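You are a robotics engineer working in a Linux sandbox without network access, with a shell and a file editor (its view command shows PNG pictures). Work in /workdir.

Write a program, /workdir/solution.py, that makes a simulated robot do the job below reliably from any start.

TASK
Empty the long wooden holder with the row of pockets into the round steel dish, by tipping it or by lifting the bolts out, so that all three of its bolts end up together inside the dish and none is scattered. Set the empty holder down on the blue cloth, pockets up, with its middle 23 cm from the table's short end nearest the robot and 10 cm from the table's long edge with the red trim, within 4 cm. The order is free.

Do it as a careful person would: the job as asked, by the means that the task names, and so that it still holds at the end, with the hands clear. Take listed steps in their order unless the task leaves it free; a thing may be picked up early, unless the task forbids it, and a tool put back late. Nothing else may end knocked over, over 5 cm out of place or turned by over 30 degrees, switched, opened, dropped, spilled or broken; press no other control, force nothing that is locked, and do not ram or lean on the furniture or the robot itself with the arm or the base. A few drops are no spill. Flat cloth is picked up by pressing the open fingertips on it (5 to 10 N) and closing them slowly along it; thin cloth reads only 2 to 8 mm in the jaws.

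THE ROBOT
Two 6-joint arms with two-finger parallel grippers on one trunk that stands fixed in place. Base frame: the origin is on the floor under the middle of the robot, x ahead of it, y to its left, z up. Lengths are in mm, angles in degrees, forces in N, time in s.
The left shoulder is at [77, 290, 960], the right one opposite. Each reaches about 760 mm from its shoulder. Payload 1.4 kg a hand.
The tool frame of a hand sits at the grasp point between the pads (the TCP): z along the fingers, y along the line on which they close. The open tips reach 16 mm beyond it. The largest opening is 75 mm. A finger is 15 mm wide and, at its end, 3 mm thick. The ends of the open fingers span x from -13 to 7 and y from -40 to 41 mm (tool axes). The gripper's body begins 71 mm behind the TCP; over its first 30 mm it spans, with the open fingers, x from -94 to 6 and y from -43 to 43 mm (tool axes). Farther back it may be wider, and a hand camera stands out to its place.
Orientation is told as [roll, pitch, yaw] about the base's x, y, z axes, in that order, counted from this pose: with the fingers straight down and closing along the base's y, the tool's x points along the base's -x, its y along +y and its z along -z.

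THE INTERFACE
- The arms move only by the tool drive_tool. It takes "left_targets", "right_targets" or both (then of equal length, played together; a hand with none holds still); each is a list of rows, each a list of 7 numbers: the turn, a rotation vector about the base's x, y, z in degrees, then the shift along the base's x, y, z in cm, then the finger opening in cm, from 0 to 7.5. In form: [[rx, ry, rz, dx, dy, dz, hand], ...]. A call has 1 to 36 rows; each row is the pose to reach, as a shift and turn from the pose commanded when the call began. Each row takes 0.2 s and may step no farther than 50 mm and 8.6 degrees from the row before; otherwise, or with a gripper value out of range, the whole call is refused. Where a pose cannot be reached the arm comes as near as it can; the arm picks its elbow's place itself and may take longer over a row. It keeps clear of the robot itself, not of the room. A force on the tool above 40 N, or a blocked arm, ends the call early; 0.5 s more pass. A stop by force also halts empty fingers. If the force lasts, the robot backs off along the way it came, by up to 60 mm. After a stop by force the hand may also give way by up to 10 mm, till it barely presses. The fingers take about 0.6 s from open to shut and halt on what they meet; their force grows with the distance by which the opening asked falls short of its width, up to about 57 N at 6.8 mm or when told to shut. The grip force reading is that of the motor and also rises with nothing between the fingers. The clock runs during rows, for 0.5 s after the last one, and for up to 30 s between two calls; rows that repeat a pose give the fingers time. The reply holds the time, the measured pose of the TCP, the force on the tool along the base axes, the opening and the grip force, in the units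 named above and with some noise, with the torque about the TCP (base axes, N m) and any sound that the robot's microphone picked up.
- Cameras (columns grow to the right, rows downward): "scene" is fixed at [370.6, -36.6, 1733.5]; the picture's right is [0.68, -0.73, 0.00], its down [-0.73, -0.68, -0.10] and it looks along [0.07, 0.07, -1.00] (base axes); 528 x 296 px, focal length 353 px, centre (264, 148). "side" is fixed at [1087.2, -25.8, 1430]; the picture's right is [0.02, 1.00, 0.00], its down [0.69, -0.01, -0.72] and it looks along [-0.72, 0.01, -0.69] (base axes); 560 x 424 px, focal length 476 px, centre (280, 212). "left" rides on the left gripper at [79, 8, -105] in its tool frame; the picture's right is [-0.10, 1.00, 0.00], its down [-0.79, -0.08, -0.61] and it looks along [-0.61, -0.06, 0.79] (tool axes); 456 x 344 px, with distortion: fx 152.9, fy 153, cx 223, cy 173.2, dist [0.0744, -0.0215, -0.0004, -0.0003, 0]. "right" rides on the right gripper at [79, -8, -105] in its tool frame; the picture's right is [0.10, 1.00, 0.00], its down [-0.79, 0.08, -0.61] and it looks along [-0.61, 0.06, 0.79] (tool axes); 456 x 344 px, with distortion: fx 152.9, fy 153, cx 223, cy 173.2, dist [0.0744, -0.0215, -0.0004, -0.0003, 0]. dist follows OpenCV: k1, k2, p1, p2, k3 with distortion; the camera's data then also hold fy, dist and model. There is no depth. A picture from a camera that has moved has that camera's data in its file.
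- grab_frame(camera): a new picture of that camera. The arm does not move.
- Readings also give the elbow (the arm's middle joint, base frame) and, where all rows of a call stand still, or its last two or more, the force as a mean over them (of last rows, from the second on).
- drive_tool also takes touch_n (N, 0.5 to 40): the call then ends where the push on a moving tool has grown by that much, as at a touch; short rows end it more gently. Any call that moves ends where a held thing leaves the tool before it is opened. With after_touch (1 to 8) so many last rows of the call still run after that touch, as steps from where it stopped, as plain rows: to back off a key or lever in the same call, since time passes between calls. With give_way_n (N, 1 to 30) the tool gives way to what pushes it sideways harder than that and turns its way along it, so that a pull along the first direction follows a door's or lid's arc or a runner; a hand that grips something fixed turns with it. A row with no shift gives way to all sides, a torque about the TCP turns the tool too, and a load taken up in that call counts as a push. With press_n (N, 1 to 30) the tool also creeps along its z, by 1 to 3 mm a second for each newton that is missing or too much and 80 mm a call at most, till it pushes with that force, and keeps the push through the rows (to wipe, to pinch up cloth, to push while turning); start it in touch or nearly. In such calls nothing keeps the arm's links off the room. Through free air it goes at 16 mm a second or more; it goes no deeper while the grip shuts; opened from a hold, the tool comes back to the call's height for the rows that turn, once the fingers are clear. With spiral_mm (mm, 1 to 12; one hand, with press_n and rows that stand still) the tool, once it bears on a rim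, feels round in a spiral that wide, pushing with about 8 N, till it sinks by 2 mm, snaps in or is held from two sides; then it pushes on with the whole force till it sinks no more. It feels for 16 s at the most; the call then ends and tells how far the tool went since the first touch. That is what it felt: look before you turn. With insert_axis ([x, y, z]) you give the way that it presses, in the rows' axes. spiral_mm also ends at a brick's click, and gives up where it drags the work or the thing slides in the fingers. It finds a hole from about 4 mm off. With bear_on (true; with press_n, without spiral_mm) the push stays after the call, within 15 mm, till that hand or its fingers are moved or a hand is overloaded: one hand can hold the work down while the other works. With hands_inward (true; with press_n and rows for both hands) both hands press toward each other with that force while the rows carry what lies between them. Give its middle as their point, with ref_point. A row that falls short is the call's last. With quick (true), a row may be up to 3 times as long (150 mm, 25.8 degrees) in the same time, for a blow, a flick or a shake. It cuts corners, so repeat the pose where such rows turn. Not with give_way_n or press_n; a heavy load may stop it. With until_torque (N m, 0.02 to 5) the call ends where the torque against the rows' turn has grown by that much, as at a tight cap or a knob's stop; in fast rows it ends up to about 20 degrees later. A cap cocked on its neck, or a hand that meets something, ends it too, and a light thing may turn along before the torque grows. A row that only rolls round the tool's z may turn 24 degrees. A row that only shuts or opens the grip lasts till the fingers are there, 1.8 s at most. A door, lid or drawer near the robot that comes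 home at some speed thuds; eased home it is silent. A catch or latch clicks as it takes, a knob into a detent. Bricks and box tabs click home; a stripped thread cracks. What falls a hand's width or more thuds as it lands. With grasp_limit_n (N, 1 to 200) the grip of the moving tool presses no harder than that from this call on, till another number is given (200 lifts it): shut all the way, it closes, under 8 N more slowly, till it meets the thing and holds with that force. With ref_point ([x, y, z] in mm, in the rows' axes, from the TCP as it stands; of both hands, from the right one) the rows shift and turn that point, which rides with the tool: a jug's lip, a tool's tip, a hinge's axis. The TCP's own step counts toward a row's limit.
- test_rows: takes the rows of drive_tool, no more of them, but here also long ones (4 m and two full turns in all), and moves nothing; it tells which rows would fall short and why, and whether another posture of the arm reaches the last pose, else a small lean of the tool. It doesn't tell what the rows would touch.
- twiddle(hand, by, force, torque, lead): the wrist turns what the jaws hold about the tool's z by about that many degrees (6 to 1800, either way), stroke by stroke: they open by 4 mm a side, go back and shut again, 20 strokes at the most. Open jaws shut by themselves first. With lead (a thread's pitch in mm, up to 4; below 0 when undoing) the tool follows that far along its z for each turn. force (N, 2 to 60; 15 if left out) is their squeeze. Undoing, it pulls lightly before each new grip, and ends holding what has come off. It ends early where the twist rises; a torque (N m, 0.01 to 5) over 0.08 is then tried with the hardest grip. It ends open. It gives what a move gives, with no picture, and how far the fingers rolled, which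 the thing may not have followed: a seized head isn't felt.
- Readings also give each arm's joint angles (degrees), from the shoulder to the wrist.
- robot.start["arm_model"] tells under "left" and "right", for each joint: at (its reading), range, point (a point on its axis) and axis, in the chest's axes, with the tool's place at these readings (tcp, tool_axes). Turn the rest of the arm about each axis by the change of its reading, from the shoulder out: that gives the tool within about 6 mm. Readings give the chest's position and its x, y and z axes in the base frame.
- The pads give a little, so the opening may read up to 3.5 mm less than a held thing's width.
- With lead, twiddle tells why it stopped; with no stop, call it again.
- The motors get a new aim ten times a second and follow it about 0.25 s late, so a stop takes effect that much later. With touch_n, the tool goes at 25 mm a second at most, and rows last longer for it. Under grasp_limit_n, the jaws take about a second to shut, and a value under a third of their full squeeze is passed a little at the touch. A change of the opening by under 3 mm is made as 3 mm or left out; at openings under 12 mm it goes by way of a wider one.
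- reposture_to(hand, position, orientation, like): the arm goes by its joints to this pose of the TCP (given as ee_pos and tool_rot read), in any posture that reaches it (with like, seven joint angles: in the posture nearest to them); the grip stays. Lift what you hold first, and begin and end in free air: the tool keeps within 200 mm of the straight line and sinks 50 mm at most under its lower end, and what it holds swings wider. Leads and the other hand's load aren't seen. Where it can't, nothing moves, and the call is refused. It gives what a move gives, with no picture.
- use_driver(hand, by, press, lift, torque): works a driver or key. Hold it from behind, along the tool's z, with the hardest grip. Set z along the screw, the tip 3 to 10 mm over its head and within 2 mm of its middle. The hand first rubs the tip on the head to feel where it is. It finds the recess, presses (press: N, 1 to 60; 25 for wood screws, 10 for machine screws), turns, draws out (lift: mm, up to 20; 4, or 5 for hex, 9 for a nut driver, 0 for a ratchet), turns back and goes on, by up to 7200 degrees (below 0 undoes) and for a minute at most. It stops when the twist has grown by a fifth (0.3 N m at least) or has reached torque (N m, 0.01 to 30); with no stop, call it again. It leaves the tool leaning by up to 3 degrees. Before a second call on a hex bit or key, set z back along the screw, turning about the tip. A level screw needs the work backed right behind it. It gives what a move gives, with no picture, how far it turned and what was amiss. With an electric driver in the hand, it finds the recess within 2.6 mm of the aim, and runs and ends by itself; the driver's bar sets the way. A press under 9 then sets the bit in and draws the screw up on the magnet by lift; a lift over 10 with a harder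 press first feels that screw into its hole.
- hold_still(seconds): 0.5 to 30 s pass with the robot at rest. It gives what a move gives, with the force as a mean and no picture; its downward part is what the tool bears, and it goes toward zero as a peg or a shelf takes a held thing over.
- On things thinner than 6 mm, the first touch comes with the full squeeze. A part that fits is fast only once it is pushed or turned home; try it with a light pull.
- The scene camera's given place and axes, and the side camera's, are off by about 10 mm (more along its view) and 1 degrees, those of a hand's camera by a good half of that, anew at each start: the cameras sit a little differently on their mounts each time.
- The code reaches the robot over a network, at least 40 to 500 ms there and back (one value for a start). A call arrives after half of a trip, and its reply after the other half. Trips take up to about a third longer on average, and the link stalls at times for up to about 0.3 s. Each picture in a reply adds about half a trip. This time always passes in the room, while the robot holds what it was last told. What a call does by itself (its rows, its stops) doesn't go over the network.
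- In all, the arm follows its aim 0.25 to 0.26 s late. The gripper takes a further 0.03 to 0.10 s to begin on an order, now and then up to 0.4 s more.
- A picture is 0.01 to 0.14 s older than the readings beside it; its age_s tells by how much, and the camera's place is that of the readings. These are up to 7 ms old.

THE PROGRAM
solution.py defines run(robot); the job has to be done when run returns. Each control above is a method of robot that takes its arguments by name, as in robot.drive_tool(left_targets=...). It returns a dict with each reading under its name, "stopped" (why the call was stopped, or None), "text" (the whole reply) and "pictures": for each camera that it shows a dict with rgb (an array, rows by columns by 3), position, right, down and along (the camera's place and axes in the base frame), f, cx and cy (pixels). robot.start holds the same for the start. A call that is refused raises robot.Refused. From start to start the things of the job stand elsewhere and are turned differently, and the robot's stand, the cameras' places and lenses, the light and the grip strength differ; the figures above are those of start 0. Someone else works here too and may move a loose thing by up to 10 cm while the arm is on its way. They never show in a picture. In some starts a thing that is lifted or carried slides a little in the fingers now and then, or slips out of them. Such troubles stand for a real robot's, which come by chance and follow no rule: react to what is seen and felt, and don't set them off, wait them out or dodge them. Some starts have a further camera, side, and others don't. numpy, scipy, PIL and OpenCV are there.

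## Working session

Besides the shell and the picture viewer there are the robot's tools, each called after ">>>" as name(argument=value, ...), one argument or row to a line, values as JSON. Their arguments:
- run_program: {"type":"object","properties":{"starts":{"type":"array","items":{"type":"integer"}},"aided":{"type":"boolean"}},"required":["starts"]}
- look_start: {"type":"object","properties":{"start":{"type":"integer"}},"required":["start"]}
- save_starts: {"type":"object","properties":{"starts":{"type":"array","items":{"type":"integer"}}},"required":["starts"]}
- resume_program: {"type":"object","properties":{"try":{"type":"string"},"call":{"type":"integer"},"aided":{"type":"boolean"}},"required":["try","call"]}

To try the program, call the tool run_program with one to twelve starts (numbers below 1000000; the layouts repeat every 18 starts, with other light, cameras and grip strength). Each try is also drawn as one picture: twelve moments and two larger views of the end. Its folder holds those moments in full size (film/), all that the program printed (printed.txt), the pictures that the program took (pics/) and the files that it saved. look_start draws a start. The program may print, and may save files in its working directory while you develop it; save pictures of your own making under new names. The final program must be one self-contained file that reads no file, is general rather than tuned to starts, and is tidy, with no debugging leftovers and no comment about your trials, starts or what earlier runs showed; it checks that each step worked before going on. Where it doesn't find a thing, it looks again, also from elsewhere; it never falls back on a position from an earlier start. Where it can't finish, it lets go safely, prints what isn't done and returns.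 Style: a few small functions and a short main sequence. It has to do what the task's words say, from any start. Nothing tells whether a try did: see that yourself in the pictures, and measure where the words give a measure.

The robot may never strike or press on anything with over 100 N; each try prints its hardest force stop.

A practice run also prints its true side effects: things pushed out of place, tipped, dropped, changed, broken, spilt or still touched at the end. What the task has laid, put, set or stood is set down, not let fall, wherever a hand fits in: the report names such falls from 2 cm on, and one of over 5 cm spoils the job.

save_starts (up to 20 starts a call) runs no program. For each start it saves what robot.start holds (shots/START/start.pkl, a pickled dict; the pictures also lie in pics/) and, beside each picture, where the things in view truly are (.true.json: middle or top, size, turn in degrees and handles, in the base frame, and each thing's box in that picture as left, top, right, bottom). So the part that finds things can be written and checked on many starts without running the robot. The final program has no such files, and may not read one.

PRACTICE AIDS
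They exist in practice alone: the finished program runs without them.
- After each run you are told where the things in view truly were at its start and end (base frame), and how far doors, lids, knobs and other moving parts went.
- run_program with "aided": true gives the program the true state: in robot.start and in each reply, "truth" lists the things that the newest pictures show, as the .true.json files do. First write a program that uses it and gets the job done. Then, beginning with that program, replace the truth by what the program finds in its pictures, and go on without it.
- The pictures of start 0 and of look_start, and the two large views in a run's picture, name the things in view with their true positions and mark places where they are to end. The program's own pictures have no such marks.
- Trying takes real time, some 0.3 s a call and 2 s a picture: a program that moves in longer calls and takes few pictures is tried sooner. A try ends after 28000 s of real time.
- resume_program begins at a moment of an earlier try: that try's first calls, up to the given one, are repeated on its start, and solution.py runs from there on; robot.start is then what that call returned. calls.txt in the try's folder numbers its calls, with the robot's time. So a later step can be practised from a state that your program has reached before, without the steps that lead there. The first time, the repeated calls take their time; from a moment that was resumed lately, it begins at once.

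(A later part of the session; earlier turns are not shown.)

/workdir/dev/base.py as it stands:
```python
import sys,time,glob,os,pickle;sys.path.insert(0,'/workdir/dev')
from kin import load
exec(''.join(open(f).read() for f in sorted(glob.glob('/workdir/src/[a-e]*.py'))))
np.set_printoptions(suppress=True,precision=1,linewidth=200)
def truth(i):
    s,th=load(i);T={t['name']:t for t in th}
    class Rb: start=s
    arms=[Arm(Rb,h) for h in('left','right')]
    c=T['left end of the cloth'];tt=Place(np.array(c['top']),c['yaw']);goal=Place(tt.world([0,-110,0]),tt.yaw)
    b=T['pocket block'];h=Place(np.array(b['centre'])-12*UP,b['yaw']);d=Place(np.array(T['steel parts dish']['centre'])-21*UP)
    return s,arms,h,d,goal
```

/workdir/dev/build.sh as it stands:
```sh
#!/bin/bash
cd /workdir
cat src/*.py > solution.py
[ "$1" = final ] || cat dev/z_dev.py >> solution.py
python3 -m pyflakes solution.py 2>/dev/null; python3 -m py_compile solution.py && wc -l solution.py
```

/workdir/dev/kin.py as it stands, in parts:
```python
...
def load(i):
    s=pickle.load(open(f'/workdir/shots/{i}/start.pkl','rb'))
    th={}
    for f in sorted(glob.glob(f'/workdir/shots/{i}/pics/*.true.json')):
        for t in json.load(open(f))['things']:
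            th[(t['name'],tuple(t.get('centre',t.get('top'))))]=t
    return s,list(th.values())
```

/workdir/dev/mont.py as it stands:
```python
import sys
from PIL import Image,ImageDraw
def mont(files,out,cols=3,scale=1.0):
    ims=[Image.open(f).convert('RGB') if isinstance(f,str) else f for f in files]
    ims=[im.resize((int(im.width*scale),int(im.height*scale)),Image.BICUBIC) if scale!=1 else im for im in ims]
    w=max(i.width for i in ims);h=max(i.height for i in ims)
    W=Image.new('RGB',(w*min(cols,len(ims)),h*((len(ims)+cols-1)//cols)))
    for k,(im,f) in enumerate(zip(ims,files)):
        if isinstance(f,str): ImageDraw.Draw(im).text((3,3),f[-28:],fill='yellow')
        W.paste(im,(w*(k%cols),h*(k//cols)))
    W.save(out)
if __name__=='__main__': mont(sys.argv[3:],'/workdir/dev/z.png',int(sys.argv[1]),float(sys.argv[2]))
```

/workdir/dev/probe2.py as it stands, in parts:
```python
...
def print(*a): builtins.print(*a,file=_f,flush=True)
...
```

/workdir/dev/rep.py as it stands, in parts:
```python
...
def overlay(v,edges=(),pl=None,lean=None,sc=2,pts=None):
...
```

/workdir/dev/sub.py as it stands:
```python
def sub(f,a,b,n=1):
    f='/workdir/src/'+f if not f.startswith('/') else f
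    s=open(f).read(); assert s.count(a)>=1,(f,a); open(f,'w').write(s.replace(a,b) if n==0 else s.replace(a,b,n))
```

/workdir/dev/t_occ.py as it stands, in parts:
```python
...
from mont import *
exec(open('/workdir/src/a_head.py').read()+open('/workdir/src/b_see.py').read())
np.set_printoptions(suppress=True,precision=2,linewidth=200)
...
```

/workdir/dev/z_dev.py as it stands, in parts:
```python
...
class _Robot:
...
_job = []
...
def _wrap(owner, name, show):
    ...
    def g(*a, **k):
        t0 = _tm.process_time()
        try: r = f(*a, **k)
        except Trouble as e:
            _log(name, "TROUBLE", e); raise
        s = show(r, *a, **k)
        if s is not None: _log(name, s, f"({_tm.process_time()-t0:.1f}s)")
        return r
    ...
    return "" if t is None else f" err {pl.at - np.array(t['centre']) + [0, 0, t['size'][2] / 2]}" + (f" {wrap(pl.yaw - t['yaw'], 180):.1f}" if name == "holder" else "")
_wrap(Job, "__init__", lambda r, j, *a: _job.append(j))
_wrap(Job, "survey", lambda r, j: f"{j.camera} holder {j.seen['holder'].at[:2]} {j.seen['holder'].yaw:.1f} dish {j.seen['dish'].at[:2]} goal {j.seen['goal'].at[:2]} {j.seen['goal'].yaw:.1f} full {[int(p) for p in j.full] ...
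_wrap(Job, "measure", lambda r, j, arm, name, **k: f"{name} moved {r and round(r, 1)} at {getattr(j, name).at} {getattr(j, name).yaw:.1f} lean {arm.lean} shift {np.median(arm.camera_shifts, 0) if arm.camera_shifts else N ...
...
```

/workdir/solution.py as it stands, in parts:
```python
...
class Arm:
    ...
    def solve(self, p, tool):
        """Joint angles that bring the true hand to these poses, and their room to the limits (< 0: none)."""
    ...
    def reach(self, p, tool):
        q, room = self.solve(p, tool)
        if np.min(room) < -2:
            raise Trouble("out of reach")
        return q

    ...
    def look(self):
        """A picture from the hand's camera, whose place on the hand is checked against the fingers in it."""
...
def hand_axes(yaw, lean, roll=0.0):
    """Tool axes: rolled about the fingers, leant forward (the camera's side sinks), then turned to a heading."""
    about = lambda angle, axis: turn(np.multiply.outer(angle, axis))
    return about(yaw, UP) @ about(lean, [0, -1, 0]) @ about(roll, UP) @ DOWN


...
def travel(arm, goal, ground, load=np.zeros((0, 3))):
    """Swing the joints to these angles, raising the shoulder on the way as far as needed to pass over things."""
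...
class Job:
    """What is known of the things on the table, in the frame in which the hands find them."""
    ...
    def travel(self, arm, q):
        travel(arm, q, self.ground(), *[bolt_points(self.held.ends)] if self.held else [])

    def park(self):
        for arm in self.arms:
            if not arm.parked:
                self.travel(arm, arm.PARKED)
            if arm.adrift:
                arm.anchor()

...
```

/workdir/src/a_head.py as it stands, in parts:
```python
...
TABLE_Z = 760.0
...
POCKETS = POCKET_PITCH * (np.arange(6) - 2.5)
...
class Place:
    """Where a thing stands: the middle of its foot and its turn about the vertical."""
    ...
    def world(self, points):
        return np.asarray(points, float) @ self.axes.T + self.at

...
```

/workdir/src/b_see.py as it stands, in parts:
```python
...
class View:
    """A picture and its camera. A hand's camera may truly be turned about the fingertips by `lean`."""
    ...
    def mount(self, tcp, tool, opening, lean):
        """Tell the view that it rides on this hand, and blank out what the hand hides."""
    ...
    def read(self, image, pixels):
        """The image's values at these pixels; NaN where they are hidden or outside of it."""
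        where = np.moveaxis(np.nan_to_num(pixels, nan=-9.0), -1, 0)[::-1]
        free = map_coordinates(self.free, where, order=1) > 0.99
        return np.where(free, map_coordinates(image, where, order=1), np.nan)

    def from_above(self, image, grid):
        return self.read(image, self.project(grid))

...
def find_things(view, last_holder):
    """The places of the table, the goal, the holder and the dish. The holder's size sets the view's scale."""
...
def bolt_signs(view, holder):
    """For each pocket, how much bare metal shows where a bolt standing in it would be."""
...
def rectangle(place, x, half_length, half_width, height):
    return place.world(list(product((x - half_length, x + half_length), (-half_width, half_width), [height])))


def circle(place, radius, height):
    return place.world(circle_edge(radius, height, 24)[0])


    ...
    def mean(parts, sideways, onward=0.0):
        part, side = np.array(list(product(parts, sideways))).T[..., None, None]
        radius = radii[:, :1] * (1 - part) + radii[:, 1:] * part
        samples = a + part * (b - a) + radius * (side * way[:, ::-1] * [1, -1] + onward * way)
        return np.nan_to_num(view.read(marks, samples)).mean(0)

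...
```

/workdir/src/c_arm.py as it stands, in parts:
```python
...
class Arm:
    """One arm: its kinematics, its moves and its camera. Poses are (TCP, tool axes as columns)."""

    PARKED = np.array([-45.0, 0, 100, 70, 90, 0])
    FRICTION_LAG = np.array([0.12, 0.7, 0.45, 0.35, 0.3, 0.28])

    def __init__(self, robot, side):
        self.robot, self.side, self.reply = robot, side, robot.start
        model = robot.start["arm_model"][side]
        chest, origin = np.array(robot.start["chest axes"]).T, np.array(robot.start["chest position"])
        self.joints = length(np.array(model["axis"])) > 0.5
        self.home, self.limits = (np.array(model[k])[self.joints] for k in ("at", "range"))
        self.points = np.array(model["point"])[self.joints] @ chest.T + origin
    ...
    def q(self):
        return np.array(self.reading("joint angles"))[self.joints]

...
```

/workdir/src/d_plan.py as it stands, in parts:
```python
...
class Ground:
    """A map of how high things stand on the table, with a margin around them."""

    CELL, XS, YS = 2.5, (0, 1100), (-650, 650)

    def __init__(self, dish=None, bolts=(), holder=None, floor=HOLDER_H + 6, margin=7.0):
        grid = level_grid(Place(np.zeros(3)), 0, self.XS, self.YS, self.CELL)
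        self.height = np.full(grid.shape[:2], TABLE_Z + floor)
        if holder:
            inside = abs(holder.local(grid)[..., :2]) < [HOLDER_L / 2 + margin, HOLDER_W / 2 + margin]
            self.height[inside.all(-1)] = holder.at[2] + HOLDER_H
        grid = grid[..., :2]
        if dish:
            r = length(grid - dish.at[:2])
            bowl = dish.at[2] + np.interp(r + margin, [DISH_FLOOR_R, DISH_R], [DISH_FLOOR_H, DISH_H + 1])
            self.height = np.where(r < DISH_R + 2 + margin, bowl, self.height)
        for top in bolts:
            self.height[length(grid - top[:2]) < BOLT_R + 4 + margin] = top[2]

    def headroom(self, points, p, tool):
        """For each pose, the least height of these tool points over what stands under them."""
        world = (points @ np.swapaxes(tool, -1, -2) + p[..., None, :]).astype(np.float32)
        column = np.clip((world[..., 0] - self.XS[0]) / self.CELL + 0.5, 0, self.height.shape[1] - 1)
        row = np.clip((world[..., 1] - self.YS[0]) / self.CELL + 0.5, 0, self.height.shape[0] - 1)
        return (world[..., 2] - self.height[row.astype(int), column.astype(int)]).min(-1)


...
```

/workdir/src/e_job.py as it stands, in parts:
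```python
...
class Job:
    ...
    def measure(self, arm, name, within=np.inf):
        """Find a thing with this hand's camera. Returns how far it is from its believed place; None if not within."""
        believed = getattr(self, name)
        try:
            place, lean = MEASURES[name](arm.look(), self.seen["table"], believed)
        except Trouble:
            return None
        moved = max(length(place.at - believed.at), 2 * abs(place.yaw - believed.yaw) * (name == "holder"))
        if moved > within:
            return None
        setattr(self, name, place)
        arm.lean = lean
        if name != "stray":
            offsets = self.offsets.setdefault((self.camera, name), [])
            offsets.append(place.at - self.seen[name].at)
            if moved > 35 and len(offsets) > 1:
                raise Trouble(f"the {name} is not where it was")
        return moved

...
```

View /workdir/dev/z.png

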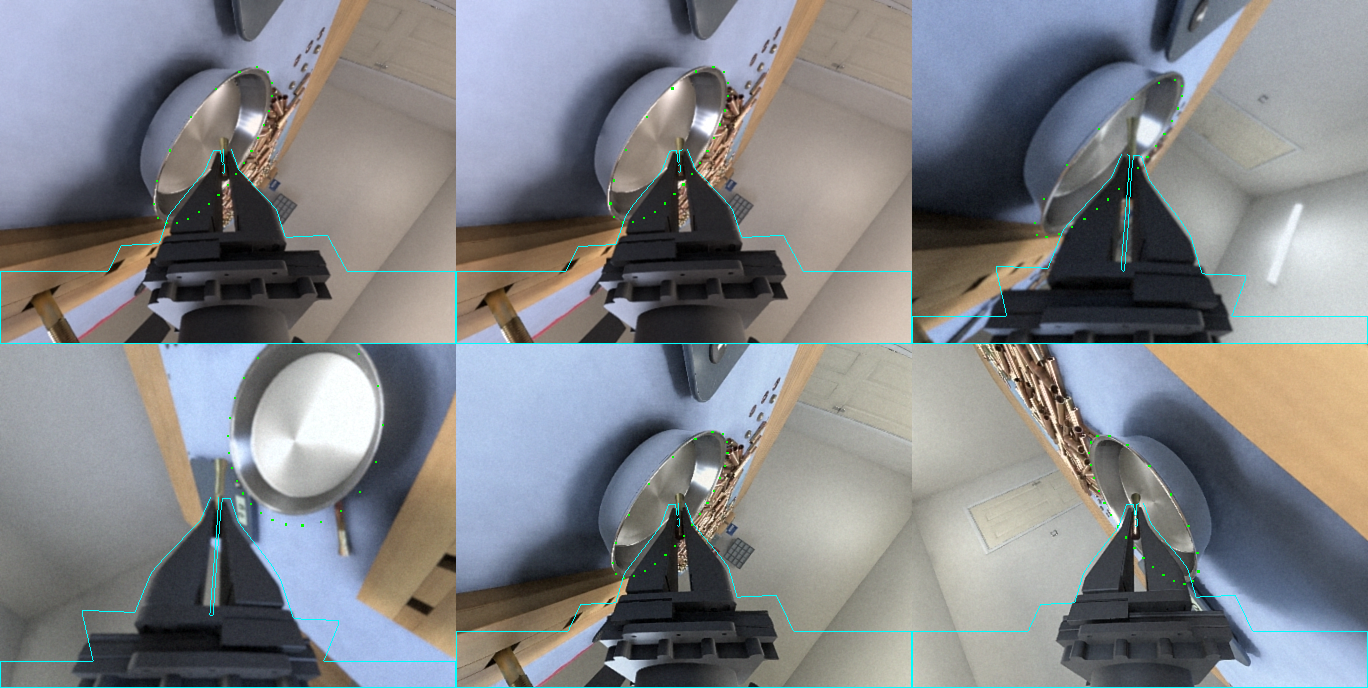

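```bash
cd /workdir && cp -r src src_v2 && cat > /tmp/e9.py <<'EOF'
exec(open('/workdir/dev/sub.py').read())
D='d_plan.py';E='e_job.py';B='b_see.py';A='a_head.py'
sub(D,'''    """A map of how high things stand on the table, with a margin around them."""
''','''    """A map of how high things stand on the table, with a margin around them. Elsewhere it is `floor` high."""
''')
sub(D,'''        self.height = np.full(grid.shape[:2], TABLE_Z + floor)
''','''        self.height = np.full(grid.shape[:2], (dish.at[2] if dish else TABLE_Z) + floor)
''')
sub(E,'''        if name != "stray":
            offsets =''','''        if name != "stray":
            self.holder.at[2] = self.dish.at[2] = place.at[2]
            offsets =''')
EOF
python3 /tmp/e9.py; awk 'length>120{print FILENAME": "FNR": "length}' src/*.py; sed -n 1,140p src/e_job.py
```

```text
src/a_head.py: 116: 123
src/d_plan.py: 137: 122
# ---------------------------------------------------------------- the job

BOLT_WIDTHS, HOLDER_WIDTHS = (3.0, 15.0), (63.0, 73.0)      # what the opening reads with these in the fingers
NEAR_ENOUGH = 16.0                                          # the holder counts as at its goal within this
TRY_DOUBT = 0.08                                            # each try at a pocket takes this off its sign of a bolt
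STRAY_TRIES, ROUNDS = 3, 30
MEASURES = {"holder": measure_holder, "dish": measure_dish, "stray": measure_stray}


@dataclass
class Held:
    """A bolt in the fingers: its ends in the tool frame, and the pocket that it came from."""
    arm: Arm
    ends: np.ndarray
    pocket: float = None


class Job:
    """What is known of the things on the table, in the frame in which the hands find them."""

    def __init__(self, robot):
        self.robot, self.arms = robot, [Arm(robot, side) for side in ("left", "right")]
        self.cameras = [camera for camera in ("scene", "side") if camera in robot.start["pictures"]]
        self.holder = self.dish = self.stray = self.held = None
        self.camera, self.seen = None, {}   # the last overview's camera and the places found in it
        self.watches = {}                   # one for each fixed camera
        self.offsets = {}                   # by how much the hands find a thing elsewhere than a camera does
        self.full, self.emptied, self.tried = [], [], []
        self.delivered, self.stray_tries = 0, 0
        self.event = None                   # since the last overview: a bolt "laid" or "slipped", or other "trouble"

    def bolt(self, pocket):
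        return self.holder.world([[pocket, 0, BOLT_TOP], [pocket, 0, BOLT_TOP - BOLT_L]])

    def bolt_tops(self, but=None):
        """The tops of all bolts that may still stand in the holder or beside it."""
        empty = (but, self.held and self.held.pocket, *self.emptied)
        tops = [self.bolt(x)[0] for x in POCKETS if x not in empty and self.delivered < BOLTS]
        return tops + ([self.stray.ends[0]] if self.stray and self.stray.standing else [])

    def ground(self, but=None):
        return Ground(self.dish, self.bolt_tops(but)) if self.holder else Ground(floor=100)

    def travel(self, arm, q):
        travel(arm, q, self.ground(), *[bolt_points(self.held.ends)] if self.held else [])

    def park(self):
        for arm in self.arms:
            if not arm.parked:
                self.travel(arm, arm.PARKED)
            if arm.adrift:
                arm.anchor()

    def overviews(self):
        """Pictures of the table: from the fixed cameras with the arms out of the way, then from each hand."""
        self.park()
        for camera in self.cameras[:1] + self.cameras:
            yield camera, View(self.robot.grab_frame(camera=camera)["pictures"][camera])
        for arm in self.arms:
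            self.travel(arm, arm.home)
            view = arm.look()
            self.park()
            yield arm.side, view

    def survey(self):
        """Find the goal, the holder, the dish and the bolts in one picture."""
        for camera, view in self.overviews():
            with suppress(Trouble):
                self.seen, self.camera = find_things(view, self.holder), camera
                self.holder, self.dish = self.as_hands_find("holder"), self.as_hands_find("dish")
                self.account(view)
                self.full = self.full_pockets(view)
                return
        raise Trouble("the table's corner, the holder and the dish are not all in sight")

    def account(self, view):
        """Tell where a bolt has got to that has left the fingers or may have been upset: into the dish, or astray."""
        watch = self.watches.setdefault(self.camera, Watch(view, self.seen))
        stray, dish_changed = (None, False) if view.on_hand else watch.update(view, self.seen)
        none_missing = self.event is None or self.event == "laid" and dish_changed
        self.seen["stray"] = None if none_missing and not self.stray else stray
        fell = self.seen["stray"] and not self.stray
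        self.delivered += not fell and (self.event == "laid" or self.event == "slipped" and bool(dish_changed))
        self.stray, self.event = self.seen["stray"] and self.as_hands_find("stray"), None

    def full_pockets(self, view):
        """The pockets in which the remaining bolts most likely stand."""
        signs = bolt_signs(view, self.seen["holder"]) - TRY_DOUBT * np.array([self.tried.count(x) for x in POCKETS])
        signs[np.isin(POCKETS, self.emptied)] = -np.inf
        likely = [POCKETS[k] for k in np.argsort(-signs) if signs[k] > 0.4 * max(signs.max(), 0) - 0.01]
        return likely[:max(BOLTS - self.delivered - bool(self.held) - bool(self.stray), 0)]

    def as_hands_find(self, name):
        offsets = self.offsets.get((self.camera, name)) or self.offsets.get((self.camera, "holder")) or [np.zeros(3)]
        return replace(self.seen[name], at=self.seen[name].at + np.median(offsets[-3:], 0) * [1, 1, 0])

    def measure(self, arm, name, within=np.inf):
        """Find a thing with this hand's camera. Returns how far it is from its believed place; None if not within."""
        believed = getattr(self, name)
        try:
            place, lean = MEASURES[name](arm.look(), self.seen["table"], believed)
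        except Trouble:
            return None
        moved = max(length(place.at - believed.at), 2 * abs(place.yaw - believed.yaw) * (name == "holder"))
        if moved > within:
            return None
        setattr(self, name, place)
        arm.lean = lean
        if name != "stray":
            self.holder.at[2] = self.dish.at[2] = place.at[2]
            offsets = self.offsets.setdefault((self.camera, name), [])
            offsets.append(place.at - self.seen[name].at)
            if moved > 35 and len(offsets) > 1:
                raise Trouble(f"the {name} is not where it was")
        return moved

    def home_in(self, name, plan_for, look_from):
        """Bring a hand over a thing, and follow it till the hand's camera finds it where it is expected."""
        plan, extra = plan_for(self.arms, False), 0
        for _ in range(6):
            self.travel(plan.arm, plan.arm.reach(*look_from(plan, extra)))
            moved = self.measure(plan.arm, name)
            if moved is None:
                extra = (extra + 30) % 90
                continue
            last, plan = plan, plan_for([plan.arm], True)
            if moved < 12 and length(turn_vector(plan.tool @ last.tool.T)) < 16:
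                return plan
        raise Trouble(f"the hand's camera does not find the {name}")

    def approach(self, name, plan_for, look_from, descend):
        """Home in on a thing, go down to it and check from there that it has stayed; else rise and look again."""
        doubted = None
        for _ in range(3):
            plan = self.home_in(name, plan_for, look_from)
            place = getattr(self, name)
            descend(plan)
            if self.measure(plan.arm, name, within=15) is not None or doubted and length(place.at - doubted.at) < 12:
                return plan, getattr(self, name).at - place.at
            doubted = place
```

```bash
cd /workdir && cat > dev/t_handover.py <<'EOF'
exec(open('/workdir/dev/rep.py').read())
import traceback
ims=[]
for i in range(int(sys.argv[1]),int(sys.argv[2])):
    s,arms,h,d,goal=truth(i);out=[]
    for arm in arms:
        v=View(s['pictures'][arm.side]);v.mount(*arm.pose_read,75.,np.zeros(3))
        try:
            S=find_things(v,None);out+=[arm.side[0],(S['holder'].at-h.at)[:2].round(),(S['goal'].at-goal.at)[:2].round(),(S['dish'].at-d.at)[:2].round(),(100*bolt_signs(v,S['holder'])).round()]
        except Trouble as e: out+=[arm.side[0],e]
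        if i in(0,2,13): ims.append(overlay(v,sc=1))
    print(i,*out)
if ims: mont(ims,f'/workdir/dev/z{sys.argv[1]}.png',4,1)
EOF
(python3 dev/t_handover.py 0 9 > /tmp/a.txt 2>&1 & python3 dev/t_handover.py 9 18 > /tmp/b.txt 2>&1; wait); cat /tmp/a.txt /tmp/b.txt | cut -c1-190
```

```text
0 l the holder is not in sight r the holder is not in sight
1 l the holder is not in sight r the table's edges are not clear
2 l the dish is not in sight r [  8. -12.] [21.  1.] [  7. -18.] [0. 0. 4. 3. 5. 0.]
3 l the holder is not in sight r the dish is not in sight
4 l the dish is not in sight r the dish is not in sight
5 l the table's end is not in sight r the table's edges are not clear
6 l the holder is not in sight r the holder is not in sight
7 l the table's end is not in sight r [-11.  -5.] [-14.  -2.] [-23. -16.] [ 2.  0.  0.  6.  4. 14.]
8 l the table's end is not in sight r the dish is not in sight
9 l the holder is not in sight r [15.  4.] [18. 18.] [12. -2.] [ 0.  0.  0. 10.  8.  8.]
10 l the table's edges are not clear r the table's edges are not clear
11 l the holder is not in sight r the table's end is not in sight
12 l the holder is not in sight r [-7. -5.] [-18.  -1.] [  1. -26.] [ 2.  0.  4.  4.  8. 10.]
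13 l the holder is not in sight r the dish is not in sight
14 l [9. 1.] [11.  3.] [-6. 20.] [12. 13.  5.  0.  0.  0.] r the holder is not in sight
15 l the holder is not in sight r the dish is not in sight
16 l [  3. -15.] [ 0. -7.] [ 3. -7.] [14.  0.  0.  0.  8.  7.] r the dish is not in sight
17 l the holder is not in sight r the dish is not in sight
```

View /workdir/dev/z0.png

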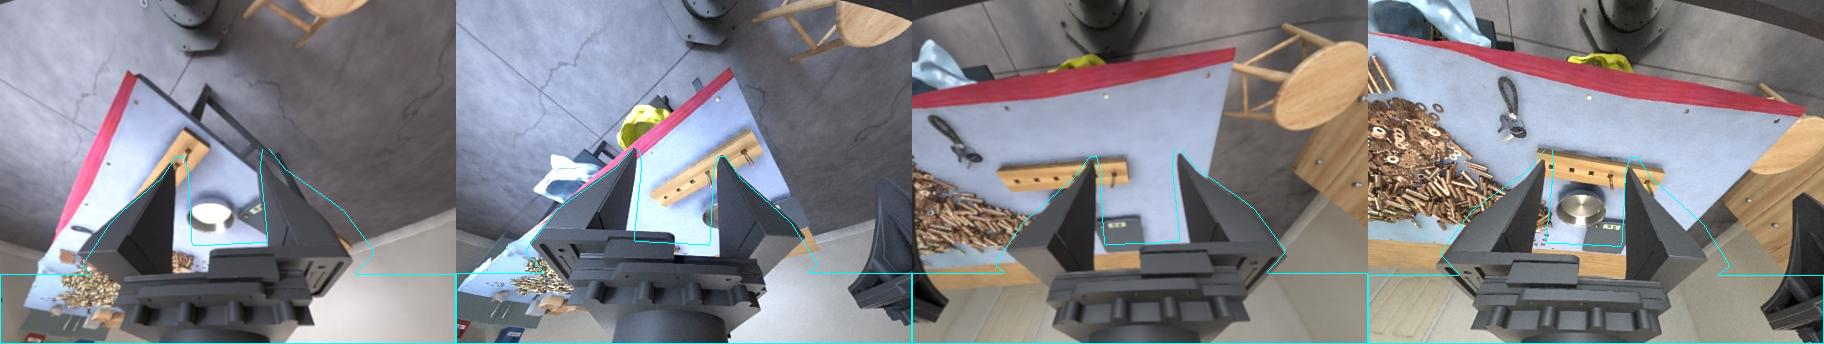

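```bash
cd /workdir && cat src/*.py > solution.py && cat >> solution.py <<'EOF'


import pickle
def run(robot):
    job = Job(robot); job.park(); out = []
    for arm in job.arms:
        s = np.sign(arm.points[0][1])
        for p, yaw, lean in (((330, 90, 1130), -15, 25), ((400, 60, 1150), -15, 20), ((350, 130, 1180), -25, 30)):
            try:
                job.travel(arm, arm.reach(np.array(p, float) * [1, s, 1], hand_axes(yaw * s, lean)))
            except Trouble as t:
                print(p, t); continue
            v = arm.look(); out.append((arm.side, p, v.picture, v.eye, arm.pose_read, arm.q))
        job.park()
    pickle.dump(out, open("views.pkl", "wb"))
EOF
python3 - <<'EOF'
exec(open('/workdir/dev/base.py').read())
s,arms,h,d,goal=truth(0)
for p,yaw,lean in (((330,90,1130),-15,25),((400,60,1150),-15,20),((350,130,1180),-25,30)):
    print(arms[0].solve(np.array(p,float),hand_axes(yaw,lean)))
EOF
```

```text
(array([ 40.1,  14. ,  52.8,  90.3, 100.3,  22.9]), np.float64(-2.281548550152422))
(array([ 36. ,  39.7,  13.8, 107.8,  97. ,  19.8]), np.float64(-19.80062701049502))
(array([31.2, 17.4, 34.4, 98.3, 93.1,  5.4]), np.float64(-10.313492866330819))
```

>>> run_program(
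  starts=[0,3,5,10,11,13],
  aided=true,
)

```text
start 0: the program ran to its end; ended at 7 s after 2 calls; force stops 0; side effects: none; picture: runs/016_start0/film.png
truly, at the start (base frame, mm): cone bolt middle [400.0, 47.0, 804.0], turned -44.0 degrees; steel parts dish middle [635.0, 72.0, 781.0], turned -45.0 degrees; cone bolt middle [436.0, 12.0, 804.0], turned -24.0 degrees; sleeved bolt middle [473.0, -22.0, 804.0], turned -4.0 degrees; pocket block middle [491.0, -39.0, 772.0], turned -44.0 degrees; left end of the cloth top [552.0, -56.0, 760.0], turned -45.0 degrees; digital scale tare button middle [655.0, 185.0, 779.0], slid to -0.0 (shut 0.0, open 2.0)
truly, at the end (base frame, mm): cone bolt middle [400.0, 47.0, 804.0], turned -44.0 degrees; steel parts dish middle [635.0, 72.0, 781.0], turned -45.0 degrees; cone bolt middle [436.0, 12.0, 804.0], turned -24.0 degrees; sleeved bolt middle [473.0, -22.0, 804.0], turned -4.0 degrees; pocket block middle [491.0, -39.0, 772.0], turned -44.0 degrees; left end of the cloth top [552.0, -56.0, 760.0], turned -45.0 degrees
truly, parts that move: digital scale tare button slides from 0 (shut) to 2 (open) mm: -0 at the start, -0 to -0 on the way, -0 at the end
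(330, 90, 1130) out of reach
(400, 60, 1150) out of reach
(350, 130, 1180) out of reach
(330, 90, 1130) out of reach
(400, 60, 1150) out of reach
(350, 130, 1180) out of reach

start 3: the program ran to its end; ended at 6 s after 2 calls; force stops 0; side effects: none; picture: runs/016_start3/film.png
truly, at the start (base frame, mm): cone bolt middle [523.0, -53.0, 804.0], turned -36.0 degrees; steel parts dish middle [714.0, -7.0, 781.0], turned -45.0 degrees; cone bolt middle [564.0, -82.0, 804.0], turned -16.0 degrees; sleeved bolt middle [605.0, -111.0, 804.0], turned 4.0 degrees; pocket block middle [625.0, -126.0, 772.0], turned -36.0 degrees; left end of the cloth top [516.0, -21.0, 760.0], turned -45.0 degrees
truly, at the end (base frame, mm): cone bolt middle [523.0, -53.0, 804.0], turned -36.0 degrees; steel parts dish middle [714.0, -7.0, 781.0], turned -45.0 degrees; cone bolt middle [564.0, -82.0, 804.0], turned -16.0 degrees; sleeved bolt middle [605.0, -111.0, 804.0], turned 4.0 degrees; pocket block middle [625.0, -126.0, 772.0], turned -36.0 degrees; left end of the cloth top [516.0, -21.0, 760.0], turned -45.0 degrees
(330, 90, 1130) out of reach
(400, 60, 1150) out of reach
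(350, 130, 1180) out of reach
(330, 90, 1130) out of reach
(400, 60, 1150) out of reach
(350, 130, 1180) out of reach

start 5: the program ran to its end; ended at 7 s after 2 calls; force stops 0; side effects: none; picture: runs/016_start5/film.png
truly, at the start (base frame, mm): cone bolt middle [523.0, 71.0, 804.0], turned -45.0 degrees; steel parts dish middle [703.0, 75.0, 781.0], turned -45.0 degrees; cone bolt middle [558.0, 36.0, 804.0], turned -25.0 degrees; sleeved bolt middle [593.0, 1.0, 804.0], turned -5.0 degrees; pocket block middle [611.0, -17.0, 772.0], turned -45.0 degrees; left end of the cloth top [622.0, -57.0, 760.0], turned -45.0 degrees
truly, at the end (base frame, mm): cone bolt middle [523.0, 71.0, 804.0], turned -45.0 degrees; steel parts dish middle [703.0, 75.0, 781.0], turned -45.0 degrees; cone bolt middle [558.0, 36.0, 804.0], turned -25.0 degrees; sleeved bolt middle [593.0, 1.0, 804.0], turned -5.0 degrees; pocket block middle [611.0, -17.0, 772.0], turned -45.0 degrees; left end of the cloth top [622.0, -57.0, 760.0], turned -45.0 degrees
(330, 90, 1130) out of reach
(400, 60, 1150) out of reach
(350, 130, 1180) out of reach
(330, 90, 1130) out of reach
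(400, 60, 1150) out of reach
(350, 130, 1180) out of reach

start 10: the program ran to its end; ended at 7 s after 2 calls; force stops 0; side effects: none; picture: runs/016_start10/film.png
truly, at the start (base frame, mm): cone bolt middle [448.0, -24.0, 804.0], turned -33.0 degrees; steel parts dish middle [646.0, 61.0, 781.0], turned -45.0 degrees; cone bolt middle [490.0, -51.0, 804.0], turned -13.0 degrees; sleeved bolt middle [532.0, -78.0, 804.0], turned 7.0 degrees; pocket block middle [553.0, -92.0, 772.0], turned -33.0 degrees; left end of the cloth top [552.0, -56.0, 760.0], turned -45.0 degrees
truly, at the end (base frame, mm): cone bolt middle [448.0, -24.0, 804.0], turned -33.0 degrees; steel parts dish middle [646.0, 61.0, 781.0], turned -45.0 degrees; cone bolt middle [490.0, -51.0, 804.0], turned -13.0 degrees; sleeved bolt middle [532.0, -78.0, 804.0], turned 7.0 degrees; pocket block middle [553.0, -92.0, 772.0], turned -33.0 degrees; left end of the cloth top [552.0, -56.0, 760.0], turned -45.0 degrees
(330, 90, 1130) out of reach
(400, 60, 1150) out of reach
(350, 130, 1180) out of reach
(330, 90, 1130) out of reach
(400, 60, 1150) out of reach
(350, 130, 1180) out of reach

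start 11: the program ran to its end; ended at 7 s after 2 calls; force stops 0; side effects: none; picture: runs/016_start11/film.png
truly, at the start (base frame, mm): cone bolt middle [485.0, 102.0, 804.0], turned -63.0 degrees; steel parts dish middle [672.0, 106.0, 781.0], turned -45.0 degrees; cone bolt middle [508.0, 57.0, 804.0], turned -43.0 degrees; sleeved bolt middle [530.0, 13.0, 804.0], turned -23.0 degrees; pocket block middle [542.0, -10.0, 772.0], turned -63.0 degrees; left end of the cloth top [516.0, -21.0, 760.0], turned -45.0 degrees
truly, at the end (base frame, mm): cone bolt middle [485.0, 102.0, 804.0], turned -63.0 degrees; steel parts dish middle [672.0, 106.0, 781.0], turned -45.0 degrees; cone bolt middle [508.0, 57.0, 804.0], turned -43.0 degrees; sleeved bolt middle [530.0, 13.0, 804.0], turned -23.0 degrees; pocket block middle [542.0, -10.0, 772.0], turned -63.0 degrees; left end of the cloth top [516.0, -21.0, 760.0], turned -45.0 degrees
(330, 90, 1130) out of reach
(400, 60, 1150) out of reach
(350, 130, 1180) out of reach
(330, 90, 1130) out of reach
(400, 60, 1150) out of reach
(350, 130, 1180) out of reach

start 13: the program ran to its end; ended at 7 s after 2 calls; force stops 0; side effects: none; picture: runs/016_start13/film.png
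truly, at the start (base frame, mm): cone bolt middle [544.0, -21.0, 804.0], turned -45.0 degrees; steel parts dish middle [724.0, -17.0, 781.0], turned -45.0 degrees; cone bolt middle [579.0, -56.0, 804.0], turned -25.0 degrees; sleeved bolt middle [614.0, -91.0, 804.0], turned -5.0 degrees; pocket block middle [632.0, -109.0, 772.0], turned -45.0 degrees; left end of the cloth top [516.0, -21.0, 760.0], turned -45.0 degrees
truly, at the end (base frame, mm): cone bolt middle [544.0, -21.0, 804.0], turned -45.0 degrees; steel parts dish middle [724.0, -17.0, 781.0], turned -45.0 degrees; cone bolt middle [579.0, -56.0, 804.0], turned -25.0 degrees; sleeved bolt middle [614.0, -91.0, 804.0], turned -5.0 degrees; pocket block middle [632.0, -109.0, 772.0], turned -45.0 degrees; left end of the cloth top [516.0, -21.0, 760.0], turned -45.0 degrees
(330, 90, 1130) out of reach
(400, 60, 1150) out of reach
(350, 130, 1180) out of reach
(330, 90, 1130) out of reach
(400, 60, 1150) out of reach
(350, 130, 1180) out of reach
```

```bash
cd /workdir && dev/build.sh && cat > /tmp/t.py <<'EOF'
exec(open('/workdir/dev/rep.py').read())
L=[truth(i) for i in range(18)]
s,arms=L[0][:2];res=[]
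for arm in arms:
    sg=np.sign(arm.points[0][1]);pic=s['pictures'][arm.side];p0,t0=arm.pose_read
    v=View(pic);v.mount(p0,t0,75.,np.zeros(3));R=[]
    P=np.array([[rectangle(h,0,160,35,24).tolist()+h.world([[x,0,60] for x in POCKETS]).tolist(),circle(d,85,41)[::3].tolist()+[d.at.tolist()]*2,
       Place(g.at,g.yaw).world([[-280,y,0] for y in(-110,-50,0,60,120)]+[[x,-115,0] for x in(-200,-100,0,100,200)]).tolist()] for _,_,h,d,g in L])
    for x,y,z,yaw,lean in product((250,320,390,460),(0,80,160,240),(1000,1050,1100,1150),(-40,-20,0),(15,25,35,45)):
        p=np.array([x,y*sg,z],float);t=hand_axes(yaw*sg,lean);q,room=arm.solve(p,t)
        if room<5: continue
        vis=np.isfinite(v.from_above(v.light,(P-p)@t@t0.T+p0)).mean(2)
        R.append(((vis.min(1)>0.85).sum()+vis.mean(),(x,y,z,yaw,lean),q.round(),''.join('#' if a else '.' for a in vis.min(1)>0.85)))
    R.sort(key=lambda r:-r[0])
    for r in R[:5]: print(arm.side,round(r[0],2),*r[1:])
EOF
python3 /tmp/t.py
```

```text
1384 solution.py
left 16.98 (250, 240, 1000, -40, 45) [  2. -45. 135.  52.  64. -29.] ##.#.#############
left 16.97 (250, 240, 1050, -40, 45) [  2. -41. 122.  61.  64. -29.] ##.#.#############
left 16.97 (250, 240, 1100, -40, 35) [  9. -29. 100.  77.  73. -27.] ##.#.#############
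left 16.97 (320, 240, 1050, -40, 35) [  6. -19. 107.  61.  71. -29.] ##.#.#############
left 14.96 (250, 160, 1050, -40, 35) [ 35. -28. 114.  60.  87.  -4.] ##.#.#.##.########
right 19.0 (250, 240, 1000, -40, 45) [  2. -45. 135.  52.  64. -29.] ##################
right 19.0 (250, 240, 1100, -40, 35) [  9. -29. 100.  77.  73. -27.] ##################
right 16.99 (250, 240, 1050, -40, 45) [  2. -41. 122.  61.  64. -29.] ####.####.########
right 16.99 (320, 240, 1000, -40, 45) [  1. -28. 129.  41.  64. -30.] ####.####.########
right 16.99 (320, 240, 1100, -40, 35) [  6. -15.  93.  72.  71. -29.] ####.####.########
```

```bash
cd /workdir && cat > /tmp/e10.py <<'EOF'
exec(open('/workdir/dev/sub.py').read())
sub('c_arm.py','''    PARKED = np.array([-45.0, 0, 100, 70, 90, 0])
''','''    PARKED = np.array([-45.0, 0, 100, 70, 90, 0])       # joint angles: out to the side, clear of the fixed cameras
    LOOKOUT = np.array([9.0, -29, 100, 77, 73, -27])    # high up, with the whole table in the hand's camera
''')
sub('e_job.py','self.travel(arm, arm.home)','self.travel(arm, arm.LOOKOUT)')
sub('/workdir/dev/z_dev.py','''_wrap(Job, "__init__", lambda r, j, *a: _job.append(j))
''','''def _made(r, j, *a):
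    _job.append(j)
    j.cameras = _js.load(open("/workdir/dev/drops.json")).get("cams" + _start, j.cameras)
_wrap(Job, "__init__", _made)
''')
EOF
python3 /tmp/e10.py; echo '{"cams3":[],"cams0":[],"cams5":[],"cams9":["side"]}' > dev/drops.json; dev/build.sh
```

```text
1388 solution.py
```

>>> run_program(
  starts=[0,3,5,9],
  aided=true,
)

```text
start 0: the program ran to its end; ended at 337 s after 142 calls; force stops 0; side effects: none; picture: runs/017_start0/film.png
truly, at the start (base frame, mm): cone bolt middle [400.0, 47.0, 804.0], turned -44.0 degrees; steel parts dish middle [635.0, 72.0, 781.0], turned -45.0 degrees; cone bolt middle [436.0, 12.0, 804.0], turned -24.0 degrees; sleeved bolt middle [473.0, -22.0, 804.0], turned -4.0 degrees; pocket block middle [491.0, -39.0, 772.0], turned -44.0 degrees; left end of the cloth top [552.0, -56.0, 760.0], turned -45.0 degrees; digital scale tare button middle [655.0, 185.0, 779.0], slid to -0.0 (shut 0.0, open 2.0)
truly, at the end (base frame, mm): cone bolt middle [658.0, 115.0, 779.0], turned 59.0 degrees; steel parts dish middle [635.0, 72.0, 781.0], turned -45.0 degrees; cone bolt middle [654.0, 107.0, 779.0], turned 58.0 degrees; sleeved bolt middle [635.0, 59.0, 779.0], turned -33.0 degrees; pocket block middle [469.0, -120.0, 772.0], turned -46.0 degrees; left end of the cloth top [552.0, -56.0, 760.0], turned -45.0 degrees
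truly, parts that move: digital scale tare button slides from 0 (shut) to 2 (open) mm: -0 at the start, -0 to -0 on the way, -0 at the end; black-headed key turns from 0 (shut) to 50 (open) degrees: 0 at the start, 0 to 0 on the way, 0 at the end; steel key turns from 0 (shut) to 50 (open) degrees: -0 at the start, -0 to -0 on the way, -0 at the end
Trying again: no bolt came between the fingers.
Trying again: no bolt came between the fingers.
Trying again: no bolt came between the fingers.

start 3: the program ran to its end; ended at 322 s after 140 calls; force stops 0; side effects: none; picture: runs/017_start3/film.png
truly, at the start (base frame, mm): cone bolt middle [523.0, -53.0, 804.0], turned -36.0 degrees; steel parts dish middle [714.0, -7.0, 781.0], turned -45.0 degrees; cone bolt middle [564.0, -82.0, 804.0], turned -16.0 degrees; sleeved bolt middle [605.0, -111.0, 804.0], turned 4.0 degrees; pocket block middle [625.0, -126.0, 772.0], turned -36.0 degrees; left end of the cloth top [516.0, -21.0, 760.0], turned -45.0 degrees
truly, at the end (base frame, mm): cone bolt middle [701.0, -8.0, 779.0], turned -53.0 degrees; steel parts dish middle [714.0, -7.0, 781.0], turned -45.0 degrees; cone bolt middle [690.0, -48.0, 779.0], turned -114.0 degrees; sleeved bolt middle [707.0, -9.0, 785.0], turned 67.0 degrees; pocket block middle [436.0, -87.0, 772.0], turned -45.0 degrees; left end of the cloth top [516.0, -21.0, 760.0], turned -45.0 degrees
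truly, parts that move: digital scale tare button slides from 0 (shut) to 2 (open) mm: -0 at the start, -0 to -0 on the way, -0 at the end; black-headed key turns from 0 (shut) to 50 (open) degrees: 0 at the start, 0 to 0 on the way, 0 at the end; steel key turns from 0 (shut) to 50 (open) degrees: -0 at the start, -0 to -0 on the way, -0 at the end
Trying again: a bolt or the dish is out of reach.
Trying again: no bolt came between the fingers.
Trying again: a bolt or the dish is out of reach.
Trying again: no bolt came between the fingers.
Trying again: no bolt came between the fingers.

start 5: the program ran to its end; ended at 518 s after 199 calls; force stops 0; side effects: none; picture: runs/017_start5/film.png
truly, at the start (base frame, mm): cone bolt middle [523.0, 71.0, 804.0], turned -45.0 degrees; steel parts dish middle [703.0, 75.0, 781.0], turned -45.0 degrees; cone bolt middle [558.0, 36.0, 804.0], turned -25.0 degrees; sleeved bolt middle [593.0, 1.0, 804.0], turned -5.0 degrees; pocket block middle [611.0, -17.0, 772.0], turned -45.0 degrees; left end of the cloth top [622.0, -57.0, 760.0], turned -45.0 degrees
truly, at the end (base frame, mm): cone bolt middle [703.0, 33.0, 779.0], turned 83.0 degrees; steel parts dish middle [703.0, 75.0, 781.0], turned -45.0 degrees; cone bolt middle [707.0, 46.0, 779.0], turned -85.0 degrees; sleeved bolt middle [674.0, 111.0, 779.0], turned 126.0 degrees; pocket block middle [531.0, -122.0, 772.0], turned -48.0 degrees; left end of the cloth top [622.0, -57.0, 760.0], turned -45.0 degrees
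truly, parts that move: digital scale tare button slides from 0 (shut) to 2 (open) mm: -0 at the start, -0 to -0 on the way, -0 at the end; black-headed key turns from 0 (shut) to 50 (open) degrees: 0 at the start, 0 to 0 on the way, 0 at the end; steel key turns from 0 (shut) to 50 (open) degrees: -0 at the start, -0 to -0 on the way, -0 at the end
Trying again: a bolt or the dish is out of reach.
Trying again: a bolt or the dish is out of reach.
Trying again: the holder is not where it was.
Trying again: the holder is not where it was.
Trying again: no bolt came between the fingers.
Trying again: no bolt came between the fingers.
Trying again: no bolt came between the fingers.
Trying again: no bolt came between the fingers.
Trying again: the dish is not where it was.
Trying again: the holder is not where it was.
Trying again: a bolt or the dish is out of reach.

start 9: the program ran to its end; ended at 171 s after 82 calls; force stops 0; side effects: none; picture: runs/017_start9/film.png
truly, at the start (base frame, mm): cone bolt middle [494.0, 83.0, 804.0], turned -75.0 degrees; steel parts dish middle [701.0, -100.0, 781.0], turned -90.0 degrees; cone bolt middle [507.0, 34.0, 804.0], turned -55.0 degrees; sleeved bolt middle [520.0, -14.0, 804.0], turned -35.0 degrees; pocket block middle [527.0, -38.0, 772.0], turned -75.0 degrees; left end of the cloth top [500.0, -80.0, 760.0], turned -90.0 degrees; key bunch middle [387.0, -428.0, 767.0], turned -90.0 degrees; black-headed key middle [441.0, -426.0, 763.0], turned to 0.0 degrees (shut 0.0, open 50.0); steel key middle [423.0, -446.0, 766.0], turned to -0.0 degrees (shut 0.0, open 50.0)
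truly, at the end (base frame, mm): cone bolt middle [735.0, -135.0, 779.0], turned -47.0 degrees; steel parts dish middle [701.0, -100.0, 781.0], turned -90.0 degrees; cone bolt middle [723.0, -125.0, 779.0], turned 128.0 degrees; sleeved bolt middle [658.0, -78.0, 779.0], turned 154.0 degrees; pocket block middle [397.0, -85.0, 772.0], turned -89.0 degrees; left end of the cloth top [500.0, -80.0, 760.0], turned -90.0 degrees; key bunch middle [387.0, -428.0, 767.0], turned -90.0 degrees; steel key middle [423.0, -446.0, 766.0], turned to -0.0 degrees (shut 0.0, open 50.0); expansion sleeve middle [368.0, -635.0, 766.0], turned -87.0 degrees; flat washer middle [417.0, -571.0, 761.0], turned 153.0 degrees; black-headed key middle [441.0, -426.0, 763.0], turned to 0.0 degrees (shut 0.0, open 50.0); expansion sleeve middle [376.0, -657.0, 766.0], turned 91.0 degrees; flat washer middle [436.0, -586.0, 761.0], turned 74.0 degrees; flat washer middle [445.0, -597.0, 766.0], turned 46.0 degrees; expansion sleeve middle [378.0, -670.0, 766.0], turned 89.0 degrees; flat washer middle [451.0, -615.0, 771.0], turned 149.0 degrees
truly, parts that move: black-headed key turns from 0 (shut) to 50 (open) degrees: 0 at the start, 0 to 0 on the way, 0 at the end; steel key turns from 0 (shut) to 50 (open) degrees: -0 at the start, -0 to -0 on the way, -0 at the end; digital scale tare button slides from 0 (shut) to 2 (open) mm: -0 at the start, -0 to -0 on the way, -0 at the end
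```

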